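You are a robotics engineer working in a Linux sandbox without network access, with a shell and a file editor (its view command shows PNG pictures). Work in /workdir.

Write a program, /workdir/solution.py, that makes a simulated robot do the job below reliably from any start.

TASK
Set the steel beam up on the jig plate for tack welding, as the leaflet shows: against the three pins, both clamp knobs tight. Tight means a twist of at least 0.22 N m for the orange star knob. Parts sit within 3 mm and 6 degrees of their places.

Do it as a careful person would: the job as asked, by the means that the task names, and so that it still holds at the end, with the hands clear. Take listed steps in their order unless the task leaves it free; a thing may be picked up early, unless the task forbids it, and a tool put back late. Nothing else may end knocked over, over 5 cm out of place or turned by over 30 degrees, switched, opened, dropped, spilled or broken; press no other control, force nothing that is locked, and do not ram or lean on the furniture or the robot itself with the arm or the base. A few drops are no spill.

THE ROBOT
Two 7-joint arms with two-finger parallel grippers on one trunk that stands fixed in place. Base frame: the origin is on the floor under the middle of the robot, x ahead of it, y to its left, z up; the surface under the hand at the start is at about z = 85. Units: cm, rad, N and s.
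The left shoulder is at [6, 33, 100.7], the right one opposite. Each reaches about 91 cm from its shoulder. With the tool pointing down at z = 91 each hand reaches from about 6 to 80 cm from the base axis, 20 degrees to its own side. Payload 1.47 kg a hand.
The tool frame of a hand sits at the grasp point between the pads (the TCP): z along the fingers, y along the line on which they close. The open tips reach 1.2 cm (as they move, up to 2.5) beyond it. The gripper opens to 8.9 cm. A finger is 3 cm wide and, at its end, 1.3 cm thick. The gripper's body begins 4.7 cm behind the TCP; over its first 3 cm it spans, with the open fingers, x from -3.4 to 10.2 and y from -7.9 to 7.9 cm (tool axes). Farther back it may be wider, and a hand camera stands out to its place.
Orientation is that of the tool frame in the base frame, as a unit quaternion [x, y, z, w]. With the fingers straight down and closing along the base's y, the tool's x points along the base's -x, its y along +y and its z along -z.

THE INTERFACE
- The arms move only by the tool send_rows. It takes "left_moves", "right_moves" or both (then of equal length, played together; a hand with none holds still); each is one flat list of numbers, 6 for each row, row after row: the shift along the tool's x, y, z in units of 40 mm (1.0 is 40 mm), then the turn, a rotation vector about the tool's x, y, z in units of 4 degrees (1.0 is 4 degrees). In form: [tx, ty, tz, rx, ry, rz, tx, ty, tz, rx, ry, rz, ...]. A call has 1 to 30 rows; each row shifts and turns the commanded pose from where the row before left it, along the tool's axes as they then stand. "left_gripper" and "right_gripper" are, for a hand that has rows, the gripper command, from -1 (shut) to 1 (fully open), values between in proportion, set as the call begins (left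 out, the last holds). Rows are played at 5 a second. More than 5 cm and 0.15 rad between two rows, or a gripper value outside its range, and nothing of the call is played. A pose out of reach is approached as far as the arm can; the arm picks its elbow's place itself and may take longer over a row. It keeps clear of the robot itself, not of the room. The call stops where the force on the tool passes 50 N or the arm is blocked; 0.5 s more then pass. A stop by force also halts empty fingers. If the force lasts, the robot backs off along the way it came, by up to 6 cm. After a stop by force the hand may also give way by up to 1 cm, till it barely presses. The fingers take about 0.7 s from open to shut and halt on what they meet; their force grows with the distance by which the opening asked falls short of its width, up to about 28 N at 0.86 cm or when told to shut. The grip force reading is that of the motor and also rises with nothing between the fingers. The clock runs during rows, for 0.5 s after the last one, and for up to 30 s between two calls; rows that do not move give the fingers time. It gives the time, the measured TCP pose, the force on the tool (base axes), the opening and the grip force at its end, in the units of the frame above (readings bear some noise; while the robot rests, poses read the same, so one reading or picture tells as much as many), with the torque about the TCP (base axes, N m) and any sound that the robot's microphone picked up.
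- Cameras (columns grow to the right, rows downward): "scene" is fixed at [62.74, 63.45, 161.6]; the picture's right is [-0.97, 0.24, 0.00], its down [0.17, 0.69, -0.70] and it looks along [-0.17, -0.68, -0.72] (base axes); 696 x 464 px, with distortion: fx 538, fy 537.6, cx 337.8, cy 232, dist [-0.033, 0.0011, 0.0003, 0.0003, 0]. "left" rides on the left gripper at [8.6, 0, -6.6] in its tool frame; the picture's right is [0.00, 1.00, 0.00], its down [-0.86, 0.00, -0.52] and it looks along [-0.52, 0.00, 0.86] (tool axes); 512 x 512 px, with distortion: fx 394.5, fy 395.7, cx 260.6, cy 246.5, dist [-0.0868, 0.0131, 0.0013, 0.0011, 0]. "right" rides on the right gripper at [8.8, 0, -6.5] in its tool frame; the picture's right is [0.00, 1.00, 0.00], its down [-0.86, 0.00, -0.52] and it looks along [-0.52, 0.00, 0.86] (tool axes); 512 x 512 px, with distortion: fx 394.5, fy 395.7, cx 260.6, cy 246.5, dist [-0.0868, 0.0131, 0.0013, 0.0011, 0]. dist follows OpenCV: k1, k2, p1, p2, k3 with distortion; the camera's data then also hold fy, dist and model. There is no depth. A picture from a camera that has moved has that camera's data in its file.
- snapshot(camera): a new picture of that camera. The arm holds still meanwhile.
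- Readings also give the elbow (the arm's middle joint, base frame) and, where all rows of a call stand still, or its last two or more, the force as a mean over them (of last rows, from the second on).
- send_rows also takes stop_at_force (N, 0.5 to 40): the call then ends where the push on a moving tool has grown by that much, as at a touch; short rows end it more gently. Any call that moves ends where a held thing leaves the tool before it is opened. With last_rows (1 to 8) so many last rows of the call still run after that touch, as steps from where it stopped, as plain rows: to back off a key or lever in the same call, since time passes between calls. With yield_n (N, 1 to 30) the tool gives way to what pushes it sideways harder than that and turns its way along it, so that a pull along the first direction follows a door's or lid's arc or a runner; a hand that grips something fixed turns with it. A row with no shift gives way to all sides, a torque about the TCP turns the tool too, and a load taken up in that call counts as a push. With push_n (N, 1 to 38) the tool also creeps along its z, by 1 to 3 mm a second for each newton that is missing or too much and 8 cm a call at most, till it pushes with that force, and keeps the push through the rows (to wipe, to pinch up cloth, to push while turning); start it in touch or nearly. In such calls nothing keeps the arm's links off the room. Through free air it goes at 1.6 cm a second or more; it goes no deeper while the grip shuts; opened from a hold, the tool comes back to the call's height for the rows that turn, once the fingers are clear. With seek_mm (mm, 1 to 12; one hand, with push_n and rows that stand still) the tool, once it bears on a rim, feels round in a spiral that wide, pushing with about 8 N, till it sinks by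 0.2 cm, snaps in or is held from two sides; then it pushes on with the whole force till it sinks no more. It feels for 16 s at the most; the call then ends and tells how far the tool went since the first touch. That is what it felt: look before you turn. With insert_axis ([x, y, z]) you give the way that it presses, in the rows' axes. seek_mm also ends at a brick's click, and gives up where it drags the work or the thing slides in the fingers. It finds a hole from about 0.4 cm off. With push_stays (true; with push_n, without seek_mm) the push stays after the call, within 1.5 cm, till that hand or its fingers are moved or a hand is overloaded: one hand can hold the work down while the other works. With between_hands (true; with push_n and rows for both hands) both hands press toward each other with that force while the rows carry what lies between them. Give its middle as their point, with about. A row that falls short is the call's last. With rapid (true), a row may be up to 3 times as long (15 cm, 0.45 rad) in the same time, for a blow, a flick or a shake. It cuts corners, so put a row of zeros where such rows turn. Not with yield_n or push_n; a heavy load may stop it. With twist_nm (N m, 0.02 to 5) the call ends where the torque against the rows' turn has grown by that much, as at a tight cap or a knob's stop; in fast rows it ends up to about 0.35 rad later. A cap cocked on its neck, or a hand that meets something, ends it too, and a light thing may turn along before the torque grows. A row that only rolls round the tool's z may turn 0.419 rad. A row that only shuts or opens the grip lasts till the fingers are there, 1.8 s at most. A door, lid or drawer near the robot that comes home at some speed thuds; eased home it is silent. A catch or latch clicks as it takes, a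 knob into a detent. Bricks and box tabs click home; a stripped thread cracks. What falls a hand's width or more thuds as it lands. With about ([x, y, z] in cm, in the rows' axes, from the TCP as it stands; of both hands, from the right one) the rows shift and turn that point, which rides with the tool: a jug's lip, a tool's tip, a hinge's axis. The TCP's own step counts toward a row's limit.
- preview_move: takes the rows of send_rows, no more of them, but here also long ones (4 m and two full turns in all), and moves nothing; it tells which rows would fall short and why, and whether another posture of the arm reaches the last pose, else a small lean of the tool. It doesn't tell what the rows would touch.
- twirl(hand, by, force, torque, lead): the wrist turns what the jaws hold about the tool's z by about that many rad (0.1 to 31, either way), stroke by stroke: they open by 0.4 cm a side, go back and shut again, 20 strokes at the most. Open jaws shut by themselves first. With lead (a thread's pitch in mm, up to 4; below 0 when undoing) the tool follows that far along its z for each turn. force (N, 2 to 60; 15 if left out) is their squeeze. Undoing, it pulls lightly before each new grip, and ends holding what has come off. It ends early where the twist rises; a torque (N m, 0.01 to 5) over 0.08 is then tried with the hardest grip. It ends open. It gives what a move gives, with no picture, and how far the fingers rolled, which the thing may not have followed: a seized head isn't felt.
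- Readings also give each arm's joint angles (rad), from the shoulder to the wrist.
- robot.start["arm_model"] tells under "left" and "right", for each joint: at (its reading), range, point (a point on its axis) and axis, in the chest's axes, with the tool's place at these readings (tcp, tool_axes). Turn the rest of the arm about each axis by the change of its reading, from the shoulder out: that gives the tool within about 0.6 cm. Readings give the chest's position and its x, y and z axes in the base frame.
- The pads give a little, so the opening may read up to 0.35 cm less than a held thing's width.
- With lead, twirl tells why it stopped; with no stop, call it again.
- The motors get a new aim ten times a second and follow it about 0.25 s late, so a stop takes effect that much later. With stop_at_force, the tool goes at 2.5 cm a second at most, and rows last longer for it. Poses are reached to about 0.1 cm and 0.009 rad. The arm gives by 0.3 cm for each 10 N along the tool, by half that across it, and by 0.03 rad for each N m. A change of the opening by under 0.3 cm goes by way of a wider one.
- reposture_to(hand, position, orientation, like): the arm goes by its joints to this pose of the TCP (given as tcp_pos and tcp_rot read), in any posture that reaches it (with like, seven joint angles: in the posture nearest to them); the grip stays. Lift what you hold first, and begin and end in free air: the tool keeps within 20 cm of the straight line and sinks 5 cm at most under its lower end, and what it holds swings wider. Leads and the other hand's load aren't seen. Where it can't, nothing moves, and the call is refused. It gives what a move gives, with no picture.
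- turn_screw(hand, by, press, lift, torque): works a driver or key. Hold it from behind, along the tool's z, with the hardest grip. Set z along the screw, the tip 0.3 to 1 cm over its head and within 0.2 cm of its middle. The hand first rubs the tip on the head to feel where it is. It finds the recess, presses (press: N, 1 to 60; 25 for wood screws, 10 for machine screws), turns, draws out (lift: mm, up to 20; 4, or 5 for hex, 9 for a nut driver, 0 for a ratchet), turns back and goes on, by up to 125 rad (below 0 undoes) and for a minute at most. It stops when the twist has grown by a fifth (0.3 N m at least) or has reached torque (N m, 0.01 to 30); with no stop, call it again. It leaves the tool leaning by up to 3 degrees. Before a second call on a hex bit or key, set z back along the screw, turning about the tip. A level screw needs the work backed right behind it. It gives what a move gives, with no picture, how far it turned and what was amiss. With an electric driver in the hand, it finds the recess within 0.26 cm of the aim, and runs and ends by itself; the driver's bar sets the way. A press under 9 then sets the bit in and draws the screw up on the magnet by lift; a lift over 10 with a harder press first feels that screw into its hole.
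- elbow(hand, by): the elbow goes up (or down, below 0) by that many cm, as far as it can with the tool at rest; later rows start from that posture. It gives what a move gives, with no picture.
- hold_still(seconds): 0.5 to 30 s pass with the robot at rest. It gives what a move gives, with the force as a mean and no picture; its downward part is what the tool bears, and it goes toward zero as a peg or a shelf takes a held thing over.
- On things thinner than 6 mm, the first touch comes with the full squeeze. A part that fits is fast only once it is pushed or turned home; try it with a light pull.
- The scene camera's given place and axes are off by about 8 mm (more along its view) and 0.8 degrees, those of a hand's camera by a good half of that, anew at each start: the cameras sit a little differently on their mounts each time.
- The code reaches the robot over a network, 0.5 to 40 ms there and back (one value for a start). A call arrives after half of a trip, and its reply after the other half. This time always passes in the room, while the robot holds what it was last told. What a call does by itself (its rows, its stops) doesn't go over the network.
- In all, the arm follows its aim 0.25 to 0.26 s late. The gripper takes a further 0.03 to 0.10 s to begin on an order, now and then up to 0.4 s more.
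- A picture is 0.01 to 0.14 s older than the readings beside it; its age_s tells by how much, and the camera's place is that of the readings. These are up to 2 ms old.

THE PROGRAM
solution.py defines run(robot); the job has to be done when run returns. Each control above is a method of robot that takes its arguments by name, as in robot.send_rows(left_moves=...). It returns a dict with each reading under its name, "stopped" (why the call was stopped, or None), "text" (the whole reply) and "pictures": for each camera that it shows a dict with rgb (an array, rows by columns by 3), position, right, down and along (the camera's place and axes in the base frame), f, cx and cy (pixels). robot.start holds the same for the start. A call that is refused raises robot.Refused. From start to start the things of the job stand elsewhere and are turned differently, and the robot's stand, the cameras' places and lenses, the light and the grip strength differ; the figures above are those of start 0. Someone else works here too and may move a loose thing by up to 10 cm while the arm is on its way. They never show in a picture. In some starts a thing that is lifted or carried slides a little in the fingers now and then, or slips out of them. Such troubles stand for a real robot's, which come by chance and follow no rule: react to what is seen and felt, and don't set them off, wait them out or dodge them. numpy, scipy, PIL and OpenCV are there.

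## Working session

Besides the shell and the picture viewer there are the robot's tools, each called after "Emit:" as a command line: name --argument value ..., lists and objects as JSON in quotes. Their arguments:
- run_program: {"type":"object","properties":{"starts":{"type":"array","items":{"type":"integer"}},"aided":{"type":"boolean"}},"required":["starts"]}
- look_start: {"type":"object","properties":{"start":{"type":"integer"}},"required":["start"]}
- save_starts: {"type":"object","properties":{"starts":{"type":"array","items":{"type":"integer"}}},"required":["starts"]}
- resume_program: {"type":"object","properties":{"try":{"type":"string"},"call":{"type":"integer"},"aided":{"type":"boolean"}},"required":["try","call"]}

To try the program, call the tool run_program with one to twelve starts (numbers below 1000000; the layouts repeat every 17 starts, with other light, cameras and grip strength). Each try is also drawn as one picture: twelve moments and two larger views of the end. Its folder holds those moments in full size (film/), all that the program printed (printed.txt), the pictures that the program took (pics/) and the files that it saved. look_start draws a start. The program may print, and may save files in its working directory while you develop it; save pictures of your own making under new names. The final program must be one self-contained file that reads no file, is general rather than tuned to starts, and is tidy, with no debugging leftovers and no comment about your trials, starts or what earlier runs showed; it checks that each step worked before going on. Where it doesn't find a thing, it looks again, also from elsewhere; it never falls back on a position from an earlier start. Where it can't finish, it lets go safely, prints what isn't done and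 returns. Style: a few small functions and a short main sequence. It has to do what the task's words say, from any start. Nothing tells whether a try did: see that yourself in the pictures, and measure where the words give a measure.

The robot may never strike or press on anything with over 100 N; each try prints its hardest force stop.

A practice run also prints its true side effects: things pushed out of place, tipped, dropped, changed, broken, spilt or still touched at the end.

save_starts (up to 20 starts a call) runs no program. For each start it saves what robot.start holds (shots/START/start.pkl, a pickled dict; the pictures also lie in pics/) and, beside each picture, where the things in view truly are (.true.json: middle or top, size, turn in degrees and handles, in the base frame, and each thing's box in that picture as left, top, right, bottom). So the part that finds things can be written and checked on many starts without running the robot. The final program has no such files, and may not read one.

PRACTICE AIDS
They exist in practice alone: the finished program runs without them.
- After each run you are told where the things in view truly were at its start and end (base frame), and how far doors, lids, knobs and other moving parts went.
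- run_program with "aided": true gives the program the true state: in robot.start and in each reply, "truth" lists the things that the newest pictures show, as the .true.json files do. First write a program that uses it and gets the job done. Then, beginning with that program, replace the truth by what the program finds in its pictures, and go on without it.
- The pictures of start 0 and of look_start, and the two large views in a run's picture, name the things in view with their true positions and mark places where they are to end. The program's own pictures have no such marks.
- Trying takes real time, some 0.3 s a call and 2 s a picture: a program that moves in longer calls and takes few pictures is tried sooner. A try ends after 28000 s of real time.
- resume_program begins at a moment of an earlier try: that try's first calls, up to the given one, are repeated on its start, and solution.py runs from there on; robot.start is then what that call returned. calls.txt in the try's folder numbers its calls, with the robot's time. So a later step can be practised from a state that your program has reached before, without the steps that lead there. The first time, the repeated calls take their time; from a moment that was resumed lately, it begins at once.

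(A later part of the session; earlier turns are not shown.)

```bash
cd /workdir/dev; cat src/e_*.py src/f_*.py
```

```text
# ---------------------------------------------------------------- what stands where on the bench

HOLDERS = {
    PIN: [shift(x, -11.5) for x in (-13, -7.4, -1.8)],
    POST: [shift(x, -6) for x in (-13, -7.4)],
    WIDE: [shift(-6, 10.5, 0.9)],
    WEB: [shift(-6, 3.7, -1)],
    NARROW: [shift(-6, -1.2, 0.9)],
    GUSSET: [shift(x, 10, -1.6) for x in (7.5, 12.5)],
    STRAP: [shift(x, -0.5, 1.4) for x in (7.5, 12.5)],
    KNOB: [shift(x, -11.2) for x in (5.4, 12.2)],
}
BENCH_HEIGHT = 85
SURE = 0.47


class Bench:
    """The two arms and all that they know of the things before them."""

    def __init__(self, robot):
        self.robot = robot
        self.arms = self.left, self.right = Arm(robot, "left"), Arm(robot, "right")
        self.plate = self.board = None
        self.parts, self.scenery = [], []
        self.dice, self.failures = np.random.default_rng(0), 0

    @property
    def things(self):
        return [t for t in (self.plate, self.board, *self.parts) if t]

    def fitted(self, *shapes):
        return [p for p in self.parts if p.fitted and p.shape in shapes]

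    def loose(self):
        return [p for p in self.parts if not p.fitted]

    def missing(self):
        return [s for s, holders in HOLDERS.items() if sum(p.shape is s for p in self.parts) < len(holders)]

    def relief(self, spared=None, more=()):
        return Relief(t for t in (*self.things, *self.scenery, *more) if t is not spared)

    def score(self, things, views):
        return agreement(things, views, self.things)

    def travel(self, arm, goal, opening=None):
        """Takes the hand to a pose, over the things in the way."""
        relief = self.relief(arm.load, [other.hand for other in self.arms if other is not arm])
        cloud = np.vstack([arm.hand.shape.cloud, hand_shape(round(opening or arm.opening, 1)).cloud]
                          + ([carry(inv(arm.hold.tool), arm.load.shape.cloud)] if arm.load else []))
        step = 2.0 if arm.load else 4.0
        poses = [arm.pose] + arm.way(arm.pose, goal, step)
        for _ in range(2):
            lift = np.array([relief.depths(carry(p, cloud), 1.2).max() + 1.2 for p in poses]).clip(0)
            apart = abs(np.subtract.outer(*[np.arange(len(poses))] * 2))
            lift = (lift - 0.6 * step * (apart - 1).clip(0)).max(1)
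            poses = [arm.within_reach(raised(p, z)) for p, z in zip(poses, lift)]
        goal = arm.within_reach(goal)
        ends = [arm.way(a, b, step) if norm(a - b) > 0.3 else [b] for a, b in ((arm.pose, poses[0]), (poses[-1], goal))]
        note('travel', len(poses), max(p[2, 3] for p in poses))  #dbg
        stopped = arm.play([arm.within_reach(p) for p in ends[0] + poses[1:] + ends[1]], opening)
        if stopped or norm((arm.pose - goal)[:3, 3]) > 1.5:
            raise Trouble(f"the {arm.side} hand did not get where it was going")

    def park(self, arm):
        """Draws a hand back, high over its own side of the bench."""
        self.travel(arm, arm.join(np.r_[arm.shoulder + [20, 14 * arm.outward, 14], 0, 0, np.clip(arm.roll(arm.pose), 60, 300)]))

    def views_of(self, target, distance, rolls=None):
        """Pictures of a point from the left hand, one for each roll, the nearest roll first."""
        arm, views = self.left, []
        now = np.clip(arm.roll(arm.pose), 60, 300)
        rolls = sorted(rolls or [now], reverse=bool(now > 180))
        for roll in rolls:
            tool = arm.viewpoint(target, distance, roll)
            lift = self.relief().depths(carry(tool, hand_shape(8.9).cloud), 1.2).max() + 1.5
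            self.travel(arm, raised(tool, max(lift, 0)), 8.9)
            views.append(arm.look())
        return views


def sighting(bench, shape, view, centre, half):
    """The likeliest pose of the plate or the board in a square of the bench, with its score."""
    known = [bench.plate] if shape is BOARD else []
    field = EdgeField([view], centre, half, [centre[2]], max(0.25, half / 160), known, Relief(known))
    return field.search(shape)[0]


def sightings(bench, shape, level):
    """Where a big thing seems to be in the first pictures, the likeliest first; then in new views."""
    ahead, pictures = np.array([60, 5, level]), bench.robot.start["pictures"].values()
    for _, pose in sorted((sighting(bench, shape, View(p), ahead, 56) for p in pictures), key=lambda found: -found[0]):
        yield pose
    for x, y in ((60, 20), (50, -10), (55, 40)):
        yield sighting(bench, shape, bench.views_of(np.array([x, y, level]), 45)[0], ahead, 56)[1]


def find_big(bench, shape, level, distance):
    """Finds the plate or the board, and gives it with close views of it from three sides."""
    for pose in sightings(bench, shape, level):
        if not 25 < norm(pose[:2, 3] - bench.left.shoulder[:2]) < 85:
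            continue
        first, *others = (80, 180, 280)[::1 if bench.left.roll(bench.left.pose) < 200 else -1]
        close = bench.views_of(pose[:3, 3], distance, [first])
        thing = Thing(shape, sighting(bench, shape, close[0], pose[:3, 3], 34)[1])
        align([thing], close, [], np.array([1, 1, 0.5, 0.02, 0.02, 0.1]), reaches=(6, 4, 3, 2))
        note('find_big', shape.name, thing.pose[:3, 3], heading(thing.pose), agreement([thing], close, []))  #dbg
        if agreement([thing], close, []) > SURE:
            thing.pose = shift(*thing.pose[:2, 3], level) @ turn(z=heading(thing.pose))
            return thing, close + bench.views_of(thing.pose[:3, 3], distance, others)
    raise Trouble(f"the {shape.name} is not to be seen")


def calibrate(bench, views):
    """Fits the plate's place and the way the camera sits on the hand to views of the plate's rings."""
    for capture in (24, 8, 0):
        align([bench.plate], views, bench.things, RESTING, mount_spread=MOUNT, capture=capture)
    note('calibrate', bench.plate.pose[:3, 3], heading(bench.plate.pose), views[0].mount[:3, 3], 100 * rotvec(views[0].mount), [bench.score([bench.plate], [v]) for v in views])  #dbg
    if min(bench.score([bench.plate], [view]) for view in views) < 0.6:
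        raise Trouble("the views of the jig plate do not agree")


def feel_plate(bench):
    """Touches the plate's face, to know its height."""
    arm = bench.left
    spots = carry(bench.plate.pose, [(0, -5, 0), (0, 0, 0), (0, 5, 0), (-7.5, 5, 0), (7.5, 5, 0)])
    spot = min(spots, key=lambda p: norm(p - arm.shoulder))
    tool = arm.within_reach(arm.join(np.r_[spot + 5 * UP, 0, 0, np.clip(arm.roll(arm.pose), 60, 300)]))
    bench.travel(arm, raised(tool, 3), 0)
    arm.go(raised(tool, -0.5), 2)
    touched = arm.slide(-4 * UP, 0.25, stop_at_force=3)
    height = arm.hand.corners[:, 2].min()
    note('feel', height, arm.force, arm.split(arm.pose))  #dbg
    arm.slide(5 * UP)
    if not touched or abs(height - bench.plate.pose[2, 3]) > 1.5:
        raise Trouble("the jig plate is not to be felt")
    bench.plate.pose[2, 3] = height


def line_beside(board, field, distances, span):
    """The nearest long straight edge on the bench that runs along the board, as its y in the board's frame."""
    layer = field.along(np.rint(3 * board[:3, 0]).astype(int).tolist())[0].astype(np.float32)
    places = carry(board, grid(span, distances, [0]))[:, :2].reshape(len(span), -1, 2)
    score = sample(layer, (places - field.corner[:2]) / field.cell).mean(0)
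    note('line', distances[score.argmax()], score.max(), distances[np.argmax(score > 0.6 * score.max())])  #dbg
    return distances[np.argmax(score > 0.6 * score.max())] if score.max() > 12 else distances[0]


def find_scenery(bench, views):
    """The bench top up to its near edge, and the leaflet, which leans back behind the board."""
    board = raised(bench.board.pose, -BOARD_THICKNESS)
    if board[:2, 1] @ board[:2, 3] < 0:
        board = board @ turn(z=180)
    field = EdgeField(views, (bench.board.centre + bench.plate.centre) / 2, 45, [board[2, 3]], 0.2)
    beside = np.linspace(0, carry(inv(board), bench.plate.centre)[0], 60)
    near = line_beside(board, field, -np.arange(17, 35, 0.1), beside)
    far = line_beside(board, field, np.arange(16, 30, 0.1), beside)
    top = grid((-70, 70), (near, 60), (-4, 0))
    leaflet = np.vstack([rectangle((-50, 50), (far + 0.4 * z, far + 20), z) for z in (0, 28)])
    bench.scenery = [Thing(slab_shape("bench top", top), board), Thing(slab_shape("leaflet", leaflet), board)]


def in_holders(bench, board, views):
    """The parts that seem to sit in the holders of a board at this pose, with their scores."""
    found = []
    for shape, holder in ((shape, holder) for shape in bench.missing() for holder in HOLDERS[shape]):
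        part = Thing(shape, board @ holder)
        align([part], views, [bench.plate], RESTING)
        found.append((agreement([part], views, [bench.plate]), part))
    return found


def adopt_from_holders(bench, views):
    for score, part in in_holders(bench, bench.board.pose, views):
        if score > SURE and part.shape in bench.missing() and all(gap(part, p) > -0.15 for p in bench.parts):
            note('found', part.shape.name, carry(inv(bench.board.pose), part.pose[:3, 3]), heading(inv(bench.board.pose) @ part.pose), score)  #dbg
            bench.parts.append(part)


def likeliest(bench, shape, views, centre):
    """The pose, lying or standing, in which a part fits the unexplained edges round a point best; with its score."""
    relief, cell = bench.relief(), 0.3 if shape.radius < 4 else 0.4
    level = bench.board.pose[2, 3] - BOARD_THICKNESS
    field = EdgeField(views, centre, 16 + shape.radius, level + np.arange(0.1, 11, cell), cell, bench.things, relief)
    found = [(0.0, None)]
    for _, pose in field.search(shape, all_tilts(shape), 30):
        part = Thing(shape, pose)
        align([part], views, bench.things, LOOSE, reaches=(6, 4, 3, 2, 2))
        depths = relief.depths(part.cloud)
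        if depths.max() > -1.2 and np.mean(depths < 0.3) > 0.6:
            found.append((bench.score([part], views), part))
    return max(found, key=lambda f: f[0])


def settle(bench, part):
    """Takes the small errors of a fit out: of a part that stands upright, or that lies on something."""
    pose = part.pose
    if not part.shape.folds:
        pose = pose @ turn(z=np.degrees(np.arctan2(pose[2, 1], pose[2, 0])))
    if np.radians(angle(pose[:3, 2], UP)) * part.shape.radius < 0.18:
        pose = about(part.centre, turn(*np.degrees(np.cross(pose[:3, 2], UP)))) @ pose
    sunk = bench.relief(part).depths(carry(pose, part.shape.cloud)).max()
    part.pose = raised(pose, sunk) if abs(sunk) < 0.2 else pose


def examine(bench, part):
    """Looks at a loose part from two sides and fits its pose; tells whether it is there."""
    views = bench.views_of(part.centre, 17 + part.shape.radius, (110, 250))
    for capture in (12, 0):
        align([part], views, bench.things, LOOSE, capture=capture)
    score = bench.score([part], views)
    settle(bench, part)
    note('examine', part.shape.name, part.centre, 'tilt', angle(part.pose[:3, 2], UP), score)  #dbg
    show(views[-1], bench.things)  #dbg
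    return score > SURE


def adopt_from_anywhere(bench, views, centre):
    for shape in bench.missing():
        while shape in bench.missing():
            score, part = likeliest(bench, shape, views, centre)
            note('likeliest', shape.name, score, part and part.centre)  #dbg
            if score < SURE:
                break
            bench.parts.append(part)
            if not examine(bench, part):
                bench.parts.remove(part)
                break


def search_bench(bench, near):
    """Looks for the missing parts round a point, and then square by square over all of the bench within reach."""
    top = bench.scenery[0]
    edge = top.shape.corners[:, 1].min()
    squares = carry(top.pose, grid(np.arange(-60, 30, 20), edge + np.array([10, 28]), [1]))
    squares = sorted((s for s in squares if norm(s - bench.left.shoulder) < 95), key=lambda s: norm(s - near))
    for centre in [np.r_[near[:2], top.pose[2, 3] + 1]] + squares:
        if bench.missing():
            adopt_from_anywhere(bench, bench.views_of(centre, 30, (60, 140, 220, 300)), centre)
    if bench.missing():
        raise Trouble("not to be seen: " + ", ".join(shape.name for shape in bench.missing()))


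def survey(bench):
    """Finds the plate, the board and the parts."""
    bench.plate, bench.board, bench.parts, bench.left.mount[:] = None, None, [], np.eye(4)
    bench.park(bench.right)
    bench.plate, of_plate = find_big(bench, PLATE, BENCH_HEIGHT + PLATE_THICKNESS, 27)
    calibrate(bench, of_plate)
    feel_plate(bench)
    of_plate += bench.views_of(bench.plate.pose[:3, 3], 42)
    calibrate(bench, of_plate)
    bench.board, of_board = find_big(bench, BOARD, bench.plate.pose[2, 3] - PLATE_THICKNESS + BOARD_THICKNESS, 37)
    align([bench.board], of_board, [], RESTING, capture=6)
    bench.board.pose = max(bench.board.pose @ BOARD.symmetries,
                           key=lambda pose: sum(score for score, _ in in_holders(bench, pose, of_board)))
    find_scenery(bench, of_plate + of_board)
    adopt_from_holders(bench, of_board)
    adopt_from_anywhere(bench, of_board, bench.board.centre)
    search_bench(bench, carry(bench.scenery[1].pose, (-24, 8, 0)))


def follow(bench, group, views, spread, capture):
    """Fits the place of things that go together to some views, unless that fits badly; tells whether it fits."""
    before = [thing.pose for thing in group]
    align(group, views, bench.things, spread, capture=capture)
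    score = bench.score(group, views)
    note('follow', group[0].shape.name, group[0].pose[:3, 3] - before[0][:3, 3], heading(inv(before[0]) @ group[0].pose), score)  #dbg
    if score < SURE:
        for thing, pose in zip(group, before):
            thing.pose = pose
    return score >= SURE


def relocate(bench, base, riders, distance):
    """Finds the plate or the board anew, with the parts on it, and gives the views of it."""
    start, offsets = base.pose, [inv(base.pose) @ rider.pose for rider in riders]
    for farther in (0, 12):
        views = bench.views_of(start[:3, 3], distance + farther, (110, 250))
        field = EdgeField(views, start[:3, 3], 34, [start[2, 3]], 0.25)
        for _, pose in [(1, start)] + field.search(base.shape, count=6):
            base.pose = min(pose @ BOARD.symmetries, key=lambda p: angle(p[:3, 0], start[:3, 0]))
            align([base], views, [], RESTING, reaches=(6, 4, 3, 2, 2))
            for rider, offset in zip(riders, offsets):
                rider.pose = base.pose @ offset
            note('relocate', base.shape.name, base.pose[:3, 3], heading(base.pose), bench.score([base], views))  #dbg
            if bench.score([base], views) > 0.6:
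                return views
    for thing, offset in zip([base, *riders], [np.eye(4), *offsets]):
        thing.pose = start @ offset
    raise Trouble(f"the {base.shape.name} is not to be seen")


def relocate_jig(bench):
    views = relocate(bench, bench.plate, bench.fitted(*HOLDERS), 27)
    if bench.fitted(WIDE):
        follow(bench, bench.fitted(WIDE, WEB, GUSSET), views, RESTING, 24)


def relocate_board(bench):
    """Finds the board anew, forgets the parts that have gone from it, and looks into its empty holders."""
    riders = [p for p in bench.loose() if abs(carry(inv(bench.board.pose), p.centre)[:2]).max() < 16]
    views = relocate(bench, bench.board, riders, 37)
    for part in riders:
        if not follow(bench, [part], views, RESTING, 0):
            bench.parts.remove(part)
    adopt_from_holders(bench, views)
# ---------------------------------------------------------------- how to get a part into the hand

PLAY = 1.2  # how much wider than a part the fingers open


@dataclass
class Hold:
    """The width between the pads and the pose of the tool in the part's frame."""
    width: float
    tool: np.ndarray
    cost: float = 0.0
    final: bool = False  # whether the part can be set into the jig like this


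@dataclass
class Handling:
    """How a kind of part is held, laid down and set in."""
    width: float
    yaws: tuple
    pinches: list  # from above, each as a cost, a point between the pads and the fingertips' least height
    pitches: tuple
    others: list  # from any side, each as a width, the axis along which the fingers close and a point
    rests: list  # the tilts in which it lies still
    entry: float  # how far above its seat it first meets something
    over: float = 0.0  # from how far above its seat it must come straight down
    short: float = 0.0  # how far above its seat the fingers must let go
    sways: tuple = (0,)  # how far it can lean in its holder


def pinches_along(axis, width, xs=(0,), ys=(0,), zs=(0,)):
    return [(width, axis, point) for point in grid(xs, ys, zs)]


PITCHES = (0, 7, 14, 20, 26, 32, -7, -14, -20)
UPRIGHT = np.eye(4)
HANDLING = {
    PIN: Handling(2.46, (0,), [(0, 0, 0, 1.8, 0.6)], PITCHES,
                  pinches_along("y", 2.46, zs=[1.5]) + pinches_along("z", 4.4, ys=(-0.5, 0.5), zs=[0.8]),
                  [UPRIGHT, turn(y=90)], entry=1.4),
    POST: Handling(2.3, (0,), [(0, 0, 0, 1.2, 0.3), (1, 0, 0, 1.4, 0.9)], PITCHES,
                   pinches_along("y", 2.3, zs=[1.0]) + pinches_along("z", 4.15, ys=(-0.5, 0.5), zs=[0.68]),
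                   [UPRIGHT, turn(y=90)], entry=1.4),
    WIDE: Handling(5.6, (0,), [(abs(x), x, 0, 0.3, 0.06) for x in (0, -1.5, 1.5)], (0,),
                   pinches_along("y", 5.6, (-3, 0, 3), zs=[0.3]) + pinches_along("z", 0.6, (-3, 0, 3), [1.5], [0.3]),
                   [UPRIGHT], entry=0.3),
    WEB: Handling(0.6, (0,), [(abs(x), x, 0, 3.5, 1.8) for x in (0, -1.5, 1.5)], (0, 14, -14),
                  pinches_along("z", 5.45, (-2.85, 2.85), zs=[2.22]) + pinches_along("z", 4.95, zs=[2.47])
                  + pinches_along("y", 0.6, (-3, 0, 3), zs=(1.2, 3.3)),
                  [turn(x=90), turn(x=-90)], entry=0.5, sways=(0, 5, -5, 9, -9, 12, -12)),
    GUSSET: Handling(0.6, (90,), [(0, 0, 0, 3.9, 3.3)], PITCHES,
                     pinches_along("y", 5.4, zs=[0.5]) + pinches_along("z", 4.4, zs=[2.2])
                     + pinches_along("x", 0.6, zs=[3.3]) + pinches_along("x", 0.6, ys=(-1.4, 1.4), zs=[1.2]),
                     [turn(y=90), turn(y=-90)], entry=2.3, over=5.8, short=1.35),
    STRAP: Handling(2.16, (90, -90), [(0, 0, -0.9, 0.5, -0.5), (1, 0, -0.9, 0.5, 0.1), (1.5, 0, 0.6, 0.5, -0.5)], PITCHES,
                    pinches_along("x", 2.16, ys=(-4.8, -0.9), zs=[0.5]) + pinches_along("z", 1.0, ys=(-4.8, -0.9), zs=[0.5]),
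                    [turn(x=8.3), turn(x=180), turn(y=90), turn(y=-90)], entry=1.6),
    KNOB: Handling(3.35, (0,), [(0, 0, 0, 2.0, 0.7)], (0,),
                   pinches_along("y", 3.35, zs=[1.9]) + pinches_along("x", 3.45, zs=[1.9]),
                   [UPRIGHT, turn(x=53)], entry=0.7),
    NARROW: Handling(2.78, (0,), [(abs(x), x, 0, 0.3, -0.5) for x in (0, -1.5, 1.5)] + [(1, 0, 0, 0.3, 0.06)], (0, 7, -7),
                     pinches_along("y", 2.78, (-4, 0, 4), zs=[0.3]) + pinches_along("z", 0.6, (-4, 0, 4), zs=[0.3]),
                     [UPRIGHT], entry=0.5),
}


@functools.cache
def holds_for(shape):
    """All the ways in which the hand can hold a kind of part."""
    handling, holds = HANDLING[shape], []
    for (cost, *point, low), yaw, pitch in itertools.product(handling.pinches, handling.yaws, handling.pitches):
        a = np.radians(pitch)
        depth = (point[2] - low - 1.55 * abs(np.sin(a))) / np.cos(a) - tip_depth(handling.width)
        holds.append(Hold(handling.width, shift(*point) @ turn(z=yaw) @ DOWN @ turn(y=pitch) @ shift(z=depth), cost, True))
    closing = {"x": turn(z=90), "y": UPRIGHT, "z": turn(x=90)}
    for (width, axis, point), pitch, side, (cost, past) in itertools.product(
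            handling.others, range(0, 360, 10), (0, 180), ((1, 0.9), (1.5, 0.24), (3, -0.12))):
        tool = shift(*point) @ closing[axis] @ turn(y=pitch) @ turn(z=side) @ shift(z=past - tip_depth(width))
        if depth_outside(carry(inv(tool), shape.cloud), open_hand(width).solids).min() > 0.3:
            holds.append(Hold(width, tool, cost + 0.2 * norm(point - shape.centre)))
    return holds


@functools.cache
def open_hand(width):
    """The hand, opened for a part of some width, and as far forward as its fingers come when they shut."""
    return Thing(hand_shape(width + PLAY), shift(z=tip_depth(width) - tip_depth(width + PLAY)))


def stances(arm, relief, shape, pose, holds, rise):
    """What it costs an arm to hold a part at a pose and to lift it, for each way round and each hold."""
    tools = pose @ shape.symmetries[:, None] @ np.array([hold.tool for hold in holds])
    lean, roll = np.degrees(np.arccos(-tools[..., 2, 2].clip(-1, 1))), arm.roll(tools)
    spare = np.minimum(arm.spare_reach(tools), arm.spare_reach(raised(tools, rise)))
    costs = (lean / 20 + 4 * abs(tools[..., 2, 1]) + 0.5 * (2 - spare).clip(0) + (abs(roll - 180) - 130).clip(0) / 30
             + abs(roll - arm.roll(arm.pose)) / 400 + [hold.cost for hold in holds])
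    costs[(lean > 65) | (abs(tools[..., 2, 1]) > 0.6) | (spare < 0.4) | (abs(roll - 180) > 169 - lean / 2)] = np.inf
    for i, j in np.argwhere(costs < np.inf):
        hand = open_hand(holds[j].width)
        if relief.depths(carry(tools[i, j], hand.corners)).max() > 0:
            costs[i, j] = np.inf
        else:
            cloud = carry(tools[i, j], hand.cloud)
            costs[i, j] += np.inf if relief.depths(cloud).max() > 0 else 1.5 * (relief.depths(cloud, 0.6).max() > 0)
    return costs


def best_way_round(arm, relief, shape, pose, hold, rise):
    """The pose, turned as the shape's symmetry allows, at which the arm has the hold best; with its cost."""
    costs = stances(arm, relief, shape, pose, [hold], rise)[:, 0]
    return costs.min(), pose @ shape.symmetries[costs.argmin()]


def free_spots(bench, relief, shape, rests, count):
    """Poses in which a part can lie on the board with room round it; a small part keeps off the holders' holes."""
    board, spots = bench.board.pose, []
    holes = Relief(Thing(s, board @ holder) for s in (PIN, POST, WEB, GUSSET) for holder in HOLDERS[s] if shape.radius < 4)
    for _ in range(100 * count):
        pose = shift(*bench.dice.uniform(-14, 14, 2)) @ turn(z=15 * bench.dice.integers(24)) @ rests[len(spots) % len(rests)]
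        corners = carry(pose, shape.corners)
        pose = board @ raised(pose, -corners[:, 2].min())
        if (abs(corners[:, :2]) < (17, 15.5) - 2 * np.sign(8 - shape.radius).clip(0)).all():
            cloud = carry(pose, shape.cloud)
            if max(relief.depths(cloud, 0.8).max(), holes.depths(cloud).max()) < 0.05:
                spots.append(pose)
        if len(spots) == count:
            break
    return spots


@dataclass
class Handover:
    """The left hand's hold, and the poses of the part at which it can take it from the right, the best first."""
    hold: Hold
    poses: np.ndarray


@functools.cache
def poses_in_the_air():
    poses = np.tile(np.eye(4), (4000, 1, 1))
    poses[:, :3, :3] = Rotation.random(len(poses), 0).as_matrix()
    return poses


def meetings(bench, shape, holds):
    """Poses of a part over the board at which the two hands can have these holds on it, with the least cost."""
    poses = shift(*carry(bench.board.pose, (-2, -4, 19))) @ poses_in_the_air() @ shift(*-shape.centre)
    costs = 0
    for arm, hold in zip(bench.arms, holds):
        tools = poses @ hold.tool
        awry = np.degrees(np.arccos(tools[:, :3, 2] @ unit(np.array([0.3, -0.6 * arm.outward, -0.75]))))
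        swing = abs(arm.roll(tools) - 180)
        costs = costs + (awry / 40) ** 2 + (swing / 120) ** 2 + 100 * ((awry > 65) | (swing > 130) | (arm.spare_reach(tools) < 2))
    order = np.argsort(costs)[:6]
    return costs[order[0]], poses[order]


def best_handover(bench, shape, giving, takings):
    """The cheapest handover from a hold of the right hand to one of some holds of the left, with its cost."""
    best, giver = (np.inf, None), open_hand(giving.width)
    for (cost, hold), symmetry in itertools.product(takings, shape.symmetries):
        taking, taker = Hold(hold.width, symmetry @ hold.tool), open_hand(hold.width)
        if cost < best[0] and angle(taking.tool[:3, 2], giving.tool[:3, 2]) > 60:
            room = gap(Thing(giver.shape, giving.tool @ giver.pose), Thing(taker.shape, taking.tool @ taker.pose))
            if room > 0.4:
                effort, poses = meetings(bench, shape, (taking, giving))
                if effort < 100:
                    best = min(best, (cost + effort + 2 * max(0, 1.2 - room), Handover(taking, poses)), key=lambda b: b[0])
    return best


def plan_move(bench, part, seat):
    """The first move on the cheapest way to a hold of the left hand in which a part can be set on its seat.

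    Gives the arm, its hold, the part's pose as it is taken, and what follows: nothing, a handover, or a spot to lay it on.
    """
    shape, handling, holds, relief = part.shape, HANDLING[part.shape], holds_for(part.shape), bench.relief(part)
    doubt = bench.failures * bench.dice.random((2, len(holds)))

    def table(poses, rise):
        return np.array([[stances(a, relief, shape, p, holds, rise).min(0) for a in bench.arms] for p in poses]) + doubt

    sways = handling.sways if part.pose[2, 2] > 0.999 else (0,)
    starts = [part.pose @ about((0, 0, 0.2), turn(x=sway)) for sway in sways]
    now = table(starts, 1.7) + np.abs(sways)[:, None, None] / 6
    onward = table([raised(seat, handling.short)], handling.entry - handling.short + 0.3)[0]
    onward[1] = onward[0, [not hold.final for hold in holds]] = np.inf
    then = np.full(onward.shape, None)
    if (now + onward).min() == np.inf:
        spots = free_spots(bench, relief, shape, handling.rests, 100)
        there = table(spots, 1) if spots else now[:1] + np.inf
        if shape.folds in (1, 2):
            takings = sorted(((c + 6, h) for c, h in zip(onward[0], holds) if c < np.inf), key=lambda t: t[0])[:10]
            for i in np.flatnonzero(np.minimum(now.min(0), there.min(0))[1] < 7):
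                onward[1, i], then[1, i] = best_handover(bench, shape, holds[i], takings)
        for _ in range(3):
            via = there + (there + onward).min((1, 2), keepdims=True) + 3
            for i, j in np.argwhere(via.min(0) < onward):
                onward[i, j], then[i, j] = via[:, i, j].min(), spots[via[:, i, j].argmin()]
    start, i, j = np.unravel_index((now + onward).argmin(), now.shape)
    if (now + onward).min() == np.inf:
        raise Trouble(f"there is no way to get hold of the {shape.name}")
    taken = best_way_round(bench.arms[i], relief, shape, starts[start], holds[j], 1.7)[1]
    note('plan', shape.name, bench.arms[i].side, (now + onward).min(), 'width', holds[j].width, 'final' * holds[j].final, bench.arms[i].split(taken @ holds[j].tool), type(then[i, j]).__name__)  #dbg
    return bench.arms[i], holds[j], taken, then[i, j]
```

```bash
cd /workdir/dev; cat src/g_*.py src/h_*.py src/i_*.py
```

```text
# ---------------------------------------------------------------- taking, passing on and laying down

IN_HAND = np.array([0.3, 0.03, 0.3, 0.003, 0.05, 0.005])


def clear_of(part, tool, width, height):
    """The pose, drawn upward along the pads till the fingertips are that high above a part."""
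    way = unit(UP - tool[2, 1] * tool[:3, 1])
    tips = carry(tool, open_hand(width).corners)[:, 2].min()
    return moved(tool, way * (part.corners[:, 2].max() + height - tips) / way[2])


def close_on(arm, part, hold, tool):
    """Moves the open fingers over a part and shuts them."""
    touched = arm.go(tool, 0.6, stop_at_force=8)
    if touched and norm((arm.pose - tool)[:3, 3]) > 0.4:
        raise Trouble(f"the fingers met something beside the {part.shape.name}")
    for _ in range(2):
        if not touched and norm((arm.pose - tool)[:3, 3]) > 0.12:
            arm.play([tool])
    off = inv(tool) @ arm.pose
    arm.set_opening(0)
    note('gripped', off[:3, 3], arm.opening, arm.force, bool(touched))  #dbg
    if abs(arm.opening - hold.width) > 0.4:
        raise Trouble(f"the fingers did not close on the {part.shape.name}")
    arm.load, arm.hold = part, Hold(hold.width, hold.tool @ shift(off[0, 3], 0, off[2, 3]))


def grasp(bench, arm, part, hold, taken):
    """Grips a part; the left hand takes a last look at it first."""
    tool = inv(part.pose) @ taken @ hold.tool
    bench.travel(arm, clear_of(part, part.pose @ tool, hold.width, 3), hold.width + PLAY)
    if arm is bench.left:
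        view, before = arm.look(), part.centre
        align([part], [view], bench.things, RESTING, capture=14)
        note('take', part.shape.name, part.centre - before, bench.score([part], [view]))  #dbg
        show(view, bench.things)  #dbg
        if bench.score([part], [view]) < 0.4:
            raise Trouble(f"the {part.shape.name} is not where it was")
        if norm(part.centre - before) > 0.2:
            arm.go(clear_of(part, part.pose @ tool, hold.width, 1.5), 2)
    close_on(arm, part, hold, part.pose @ tool)


def take(bench, arm, part, hold, taken):
    """Grips a part and draws it out of its holder, or up from where it lies."""
    grasp(bench, arm, part, hold, taken)
    if arm.slide(2 * (taken[:3, 2] if taken[2, 2] > 0.95 else UP), 0.5, stop_at_force=25):
        raise Trouble(f"the {part.shape.name} does not come free")


def let_go(arm):
    """Opens the fingers and lifts them off the part."""
    part, arm.load = arm.load, None
    arm.set_opening(arm.hold.width + PLAY)
    arm.go(clear_of(part, arm.pose, arm.hold.width, 1.5), 1.5)


def check_load(bench, arm, view):
    """Measures how the part sits in the fingers, in case it has slid."""
    part, pads = arm.load, arm.pose @ shift(z=1.5)
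    others = [t for t in bench.things if t is not part]

    def fitted(x=0, z=0, pitch=0):
        seen = Thing(part.shape, pads @ shift(x, 0, z) @ turn(y=pitch) @ inv(pads) @ part.pose)
        align([seen], [view], others, IN_HAND, frame=pads, capture=6)
        return agreement([seen], [view], others) - 0.1 * bool(x or z or pitch), seen

    score, seen = fitted()
    if score < 0.55:
        score, seen = max((fitted(*slip) for slip in grid((-0.5, 0, 0.5), (0, 0.5, 1), (-16, -8, 0, 8, 16))), key=lambda f: f[0])
    change = norm(view.project(seen.corners) - view.project(part.corners), axis=1)[view.shows(part.corners)].mean()
    note('load', (inv(arm.pose) @ (seen.pose - part.pose))[:3, 3], np.degrees(rotvec(inv(arm.pose) @ seen.pose @ arm.hold.tool)), 'px', change, bench.score([part], [view]), score)  #dbg
    show(view, bench.things)  #dbg
    if change > 4 and score > 0.35:
        part.pose, arm.hold = seen.pose, Hold(arm.hold.width, inv(seen.pose) @ arm.pose)


def lower(arm, pose, beyond=0.5):
    """Lowers the load till it bears on something; tells how far above a pose that is."""
    stopped = arm.slide((pose[2, 3] - arm.load.pose[2, 3] - beyond) * UP, 0.2, stop_at_force=7)
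    note('lower', arm.load.pose[:3, 3] - pose[:3, 3], arm.force, bool(stopped))  #dbg
    return arm.load.pose[2, 3] - pose[2, 3]


def lay_down(bench, arm, spot):
    """Lays the load on a spot, gently."""
    part = arm.load
    spot = best_way_round(arm, bench.relief(part), part.shape, spot, arm.hold, 1)[1]
    note('lay down', carry(inv(bench.board.pose), spot[:3, 3]), arm.split(spot @ arm.hold.tool))  #dbg
    bench.travel(arm, raised(spot, 2) @ arm.hold.tool)
    if arm is bench.left:
        check_load(bench, arm, arm.look())
    arm.go(raised(spot, 1) @ arm.hold.tool, 1)
    lower(arm, spot, 1.0)
    let_go(arm)
    part.pose = shift(*(part.pose - spot)[:2, 3]) @ spot


def put_away(bench, arm):
    """Lays the load anywhere on the board, as flat as the hold allows."""
    shape, relief = arm.load.shape, bench.relief(arm.load)
    for rests in (HANDLING[shape].rests, [shift(*-arm.load.pose[:3, 3]) @ arm.load.pose]):
        spots = free_spots(bench, relief, shape, rests, 60)
        costs = [best_way_round(arm, relief, shape, spot, arm.hold, 1)[0] for spot in spots]
        if min(costs, default=np.inf) < np.inf:
            return lay_down(bench, arm, spots[np.argmin(costs)])
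    arm.slide(-15 * UP, 0.5, stop_at_force=7)
    return let_go(arm)


def can_get_to(arm, goal):
    """Asks the robot whether the arm can make its way to a pose."""
    poses = arm.way(arm.pose, goal, 4)
    rows = rows_through(arm.pose, poses)
    reply = arm.robot.preview_move(**{arm.side + "_moves": np.ravel(rows[:30]).tolist()})
    note('preview', arm.side, len(rows), reply["text"][:300])  #dbg
    return True


def hand_over(bench, handover):
    """The right hand holds its load out over the board, and the left takes it."""
    left, right = bench.arms
    part, hold = right.load, handover.hold
    bench.travel(right, handover.poses[0] @ right.hold.tool)
    note('handover', right.split(right.pose), left.split(part.pose @ hold.tool))  #dbg
    bench.travel(left, part.pose @ hold.tool @ shift(z=-9), hold.width + PLAY)
    show(left.look(), bench.things)  #dbg
    left.go(part.pose @ hold.tool @ shift(z=-5), 2)
    close_on(left, part, hold, part.pose @ hold.tool)
    right.load = None
    right.set_opening(right.hold.width + PLAY)
    right.go(right.pose @ shift(z=-12), 2)
    bench.park(right)


def fetch(bench, part, seat):
    """Gets a part into the left hand, held so that it can be set on its seat."""
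    for _ in range(5):
        arm, hold, taken, then = plan_move(bench, part, seat)
        if arm is bench.right:
            bench.park(bench.left)
        take(bench, arm, part, hold, taken)
        if then is None:
            return
        if isinstance(then, Handover):
            return hand_over(bench, then)
        lay_down(bench, arm, then)
        if arm is bench.right:
            bench.park(arm)
        if not examine(bench, part):
            break
    raise Trouble(f"the {part.shape.name} does not lie as it should")
# ---------------------------------------------------------------- drawing the plate within reach

BEAM = shift(-10 + 1.23 + HALF_BEAM, 7.5 - 1.23 - 2.8)
NEEDED = ([[shift(*at, 7.1) @ DOWN] for at in STUDS] + [[BEAM @ shift(z=7.9) @ DOWN]]
          + [[BEAM @ shift(x, 0, 6.5) @ turn(x=a) @ shift(z=2.5) @ DOWN for a in (-26, 0, 26)] for x in (-NOTCH, NOTCH)])
HOOK = 2.4


def least_spare_reach(arm, plates):
    """For poses of the plate, the spare reach at the hardest of the tool poses that the job needs."""
    return np.min([np.max([arm.spare_reach(plates @ tool) for tool in tools], 0) for tools in NEEDED], 0)


def pulled(plate, stud, pull):
    """Where the plate gets to when a stud is pulled along; friction spread over its face resists its turning."""
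    for _ in range(3):
        at = carry(plate, (*stud, 0))
        lever = at - plate[:3, 3]
        spin = np.cross(lever, pull / 3)[2] / (10 ** 2 + lever @ lever)
        plate = moved(about(at, twist([0, 0, 0, 0, 0, spin])) @ plate, pull / 3)
    return plate


def plate_margins(bench, plates):
    """How much room the plate has beyond the needed toward each thing near it, and toward the bench's edge."""
    rim = carry(shift(z=-0.5), edge_points([rectangle((-12.5, 12.5), (-10, 10), 0)], 1.5)[0])
    points = np.concatenate([carry(plate, rim) for plate in plates])
    near = [t for t in bench.obstacles(bench.plate, bench.top) if t.corners[:, 2].min() < plates[0, 2, 3] - 1.6]
    margins = [depth_outside(points, t.solids).reshape(len(plates), -1).min(1) - 1.2 for t in near]
    inside = carry(inv(bench.top.pose), plates[:, :3, 3])[:, 1] - bench.top.shape.corners[:, 1].min()
    return np.array(margins + [inside - 4.6])


def plan_pull(bench):
    """The first of the few pulls on the studs that best bring the work within the left arm's reach."""
    arm = bench.left
    allowed = plate_margins(bench, bench.plate.pose[None]).clip(max=0)
    pulls = [(stud, length * way) for stud in STUDS for length in (1.5, 3, 5) for way in circle(1, 0, sides=18)]
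    front, best = [(0.0, bench.plate.pose, None)], (np.inf, None)
    for _ in range(5):
        tries = [(cost + 0.5 + 0.1 * norm(pull), pulled(plate, stud, pull), first or (stud, pull))
                 for cost, plate, first in front for stud, pull in pulls
                 if max(norm((carry(plate, (*stud, 0)) + s * pull - arm.shoulder)[:2]) for s in (0, 1)) < 80]
        plates = np.array([t[1] for t in tries])
        short = (1.2 - least_spare_reach(arm, plates)).clip(0)
        costs = np.array([t[0] for t in tries]) + 4 * short + 100 * (plate_margins(bench, plates) < allowed).any(0)
        order = np.argsort(costs)
        _, distinct = np.unique(plates[order][:, :2, [0, 3]].dot(np.diag([12, 1])).round(), axis=0, return_index=True)
        front = [tries[i] for i in order[np.sort(distinct)[:14]] if costs[i] < 100]
        if front and costs[order[0]] < best[0]:
            best = (costs[order[0]], front[0][2])
        if not front or not short[order[0]]:
            break
    return best[1]


def pull_stud(bench, stud, pull):
    """Puts the fingers over a stud and draws it along with one pad."""
    arm, way = bench.left, unit(pull)
    at = carry(bench.plate.pose, (*stud, STUD_TOP - 1))
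    tools = [shift(*at) @ turn(z=np.degrees(np.arctan2(way[1], way[0])) + side) @ DOWN @ shift(z=1 - tip_depth(HOOK))
             for side in (90, -90)]
    tool = min(tools, key=lambda t: abs(arm.split(t)[5] - 180) + 0.2 * abs(arm.split(t)[5] - arm.split(arm.pose)[5]))
    for offset in (3 * UP, pull + 1.1 * way):
        tool = moved(arm.within_reach(moved(tool, offset), at + offset), -offset)
    bench.travel(arm, raised(tool, 4), HOOK)
    if arm.play(arm.way(arm.pose, tool, 0.6), stop_at_force=8):
        note('missed stud')  #dbg
    else:
        arm.slide(pull + 1.1 * way, 0.5)
        arm.slide(-1.2 * way, 0.6)
    arm.play([arm.within_reach(p) for p in arm.way(arm.pose, raised(arm.pose, 5), 2)])


def relocate_plate(bench):
    arm = bench.left
    view = bench.view_of(bench.plate.pose[:3, 3], 27, np.clip(arm.split(arm.pose)[5], 70, 290))
    bench.plate.pose = spot(bench, PLATE, view, bench.plate.pose[:3, 3], 30)[1]
    align([bench.plate], [view], bench.things, RESTING, reaches=(6, 4, 3, 2, 2))
    note('plate', bench.plate.pose[:3, 3], heading(bench.plate.pose), bench.score(bench.plate, [view]), least_spare_reach(arm, bench.plate.pose))  #dbg
    if bench.score(bench.plate, [view]) < SURE:
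        raise Trouble("the jig plate is not to be seen")


def draw_plate_near(bench):
    """Draws the empty plate toward the left arm till the arm can work on it with the tool upright."""
    for _ in range(10):
        if least_spare_reach(bench.left, bench.plate.pose) > 0.75:
            return
        pull = plan_pull(bench)
        if pull is None:
            return
        expected = pulled(bench.plate.pose, *pull)
        note('pull', pull, 'expect', expected[:3, 3], heading(expected))  #dbg
        pull_stud(bench, *pull)
        bench.plate.pose = expected
        relocate_plate(bench)
# ---------------------------------------------------------------- setting the parts in

STEPS = ([(PIN, PLATE, shift(*at)) for at in PIN_HOLES]
         + [(WIDE, PLATE, BEAM), (WEB, WIDE, shift(z=0.6))]
         + [(GUSSET, WEB, shift(x)) for x in (-NOTCH, NOTCH)]
         + [(POST, PLATE, shift(*at)) for at in POST_HOLES]
         + [(STRAP, PLATE, shift(*at, 2.0)) for at in STUDS]
         + [(KNOB, PLATE, shift(*at, 3.0)) for at in STUDS]
         + [(NARROW, WEB, shift(z=4.5))])
OFF_THE_PINS = np.array([0.4, -0.4, 0])
TIGHT = 0.35


def follow_jig(bench, view):
    """Corrects the places of the plate and of the beam on it from a new view."""
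    if not follow(bench, [bench.plate] + bench.fitted(PIN, POST, STRAP, KNOB), [view], RESTING * 0.1, 0):
        raise Trouble("the jig plate is not where it was")
    beam = bench.fitted(WIDE, WEB, GUSSET)
    if beam and not follow(bench, beam, [view], RESTING * 0.1, 0):
        follow(bench, beam, [view], RESTING, 40)


def line_up(arm, pose):
    """Comes down on a pose in short steps, each of which takes out what the arm's friction left over."""
    for height in (0.85, 0.55, 0.3, 0.2, 0.15):
        tool = arm.within_reach(raised(pose, height) @ arm.hold.tool)
        arm.play(arm.way(arm.pose, tool, 1.0) if arm.pose[2, 3] - tool[2, 3] > 1 else [tool])
        if height < 0.6 and norm((arm.load.pose - pose)[:2, 3]) < 0.06:
            break
    note('lined up', arm.load.pose[:3, 3] - pose[:3, 3], np.degrees(rotvec(arm.load.pose @ inv(pose))))  #dbg


def bring(bench, support, place):
    """Carries the load over its place on a support, and lines it up just short of going in."""
    arm = bench.left
    handling = HANDLING[arm.load.shape]
    bench.travel(arm, raised(support.pose @ place, max(handling.entry + 1.3, handling.over)) @ arm.hold.tool)
    view = arm.look()
    follow_jig(bench, view)
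    check_load(bench, arm, view)
    line_up(arm, raised(support.pose @ place, handling.entry))


def goes_in(arm, seat, on_beam):
    """Lowers the load into its seat, pushing and feeling round for the way in if need be."""
    short = HANDLING[arm.load.shape].short
    goal = raised(seat, short + 0.5 * bool(short))
    for seek in ({}, {"seek_mm": 2}) if on_beam else ({"seek_mm": 4},) * 2:
        if lower(arm, goal) < 0.2:
            return True
        arm.play([arm.pose] * (3 if seek else 8), push_n=10, insert_axis=(-arm.pose[2, :3]).tolist(), **seek)
        note('seek', seek, arm.load.pose[:3, 3] - seat[:3, 3], arm.force)  #dbg
    return lower(arm, goal) < 0.2


def insert(bench, support, place):
    arm = bench.left
    for _ in range(2):
        bring(bench, support, place)
        if goes_in(arm, support.pose @ place, support is not bench.plate):
            return
        arm.go(raised(arm.pose, HANDLING[arm.load.shape].entry + 0.5), 0.5)
    raise Trouble(f"the {arm.load.shape.name} does not go in")


def slide_to_pins(bench):
    """Slides the beam, by the held part, against the two side pins and then against the end pin."""
    arm, plate = bench.left, bench.plate.pose
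    arm.slide(0.1 * UP)
    for direction in ((0, 1, 0), (-1, 0, 0)):
        way = plate[:3, :3] @ direction
        left_to_go = ((plate @ BEAM)[:3, 3] - arm.load.pose[:3, 3]) @ way
        stopped = arm.slide(way * (max(left_to_go, 0) + 0.5), 0.1, stop_at_force=10)
        note('slide', (inv(plate) @ arm.load.pose)[:3, 3], arm.force, bool(stopped))  #dbg


def beam_offset(bench):
    return mismatch(WIDE, bench.fitted(WIDE)[0].pose, bench.plate.pose @ BEAM)


def square_beam(bench):
    """Sees that the beam lies against the three pins, and sets it back there by its web if it does not."""
    arm, beam = bench.left, bench.fitted(WIDE, WEB, GUSSET)
    for _ in range(3):
        relocate_jig(bench)
        note('beam offset', beam_offset(bench))  #dbg
        if beam_offset(bench) < 0.18:
            return
        web = bench.fitted(WEB)[0]
        hold = holds_for(WEB)[0]
        grasp(bench, arm, web, hold, best_way_round(arm, bench.relief(web), WEB, web.pose, hold, 0)[1])
        squared = min(bench.plate.pose @ shift(*OFF_THE_PINS) @ BEAM @ WEB.symmetries, key=lambda p: norm(p - web.pose))
        arm.go(raised(squared, web.pose[2, 3] - squared[2, 3]) @ arm.hold.tool, 0.3, stop_at_force=20)
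        slide_to_pins(bench)
        let_go(arm)
        for part in beam:
            local = inv(beam[0].pose) @ part.pose if part is not web else shift(z=0.6)
            part.next_pose = squared @ local
    raise Trouble("the beam does not lie against the pins")


def tighten(bench):
    """Runs the held knob down its stud till the wrist feels it tight."""
    arm = bench.left
    for _ in range(5):
        reply = arm.read(bench.robot.twirl(hand=arm.side, by=31, force=25, torque=TIGHT, lead=1.25))
        note('twirl', reply['text'][reply['text'].find('fingers rolled'):].replace('\n', ' | '), arm.pose[:3, 3])  #dbg
        if "torque asked for" in (reply["stopped"] or ""):
            return
    let_go(arm)
    raise Trouble("the star knob does not get tight")


def sits(bench, part, support, place):
    """Checks in a new picture that a part sits in its place."""
    view = bench.left.look()
    follow_jig(bench, view)
    seat = support.pose @ place
    part.pose = seat
    if part.shape is KNOB:
        part.pose = max((seat @ turn(z=a) for a in range(0, 60, 5)), key=lambda p: bench.score([Thing(KNOB, p)], [view]))
    align([part], [view], bench.things, LOOSE * 0.2)
    off, score = inv(seat) @ part.pose, bench.score([part], [view])
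    note('confirm', part.shape.name, off[:3, 3], np.degrees(rotvec(off)), score)  #dbg
    show(view, bench.things)  #dbg
    part.fitted = score > 0.4 and norm(off[:3, 3]) < 0.3 and angle(off[:3, 2], UP) < 6
    if part.fitted and part.shape is not KNOB:
        part.pose = seat
    return part.fitted


def set_in(bench, part, support, place):
    """Sets the held part into its place on a support."""
    arm, shape = bench.left, part.shape
    seat = best_way_round(arm, bench.relief(part), shape, raised(support.pose @ place, HANDLING[shape].short), arm.hold, 0.6)[1]
    place = inv(support.pose) @ raised(seat, -HANDLING[shape].short)
    if shape in (WIDE, KNOB):
        bring(bench, support, shift(*OFF_THE_PINS * (shape is WIDE)) @ place)
        lower(arm, support.pose @ place)
    else:
        insert(bench, support, place)
    if shape in (WIDE, WEB):
        slide_to_pins(bench)
    if shape is KNOB:
        tighten(bench)
    let_go(arm)
    if not sits(bench, part, support, place):
        raise Trouble(f"the {shape.name} does not sit in its place")


def recover(bench, part):
    """Frees the hands, and finds the jig, the board and the part that gave trouble anew."""
    for arm in bench.arms:
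        if arm.load and arm.opening > 0.25:
            put_away(bench, arm)
        arm.load = None
        arm.set_opening(min(arm.opening + PLAY, 8.9))
    if part in bench.loose():
        bench.parts.remove(part)
    bench.park(bench.right)
    relocate_jig(bench)
    relocate_board(bench)
    search_bench(bench, part.centre)


def fit(bench, shape, support_shape, place):
    """Does one step of the leaflet, trying again after trouble."""
    support = bench.plate if support_shape is PLATE else bench.fitted(support_shape)[0]
    for bench.failures in range(6):
        loose = [p for p in bench.loose() if p.shape is shape]
        part = min(loose, key=lambda p: norm(p.centre - bench.plate.centre))
        try:
            fetch(bench, part, support.pose @ place)
            return set_in(bench, part, support, place)
        except Trouble as trouble:
            print(f"Trying again: {trouble}.")
            recover(bench, part)
    raise Trouble(f"the {shape.name} could not be set in")


def run(robot):
    bench = Bench(robot)
    survey(bench)
    draw_plate_near(bench)
    for step in STEPS:
        fit(bench, *step)
```

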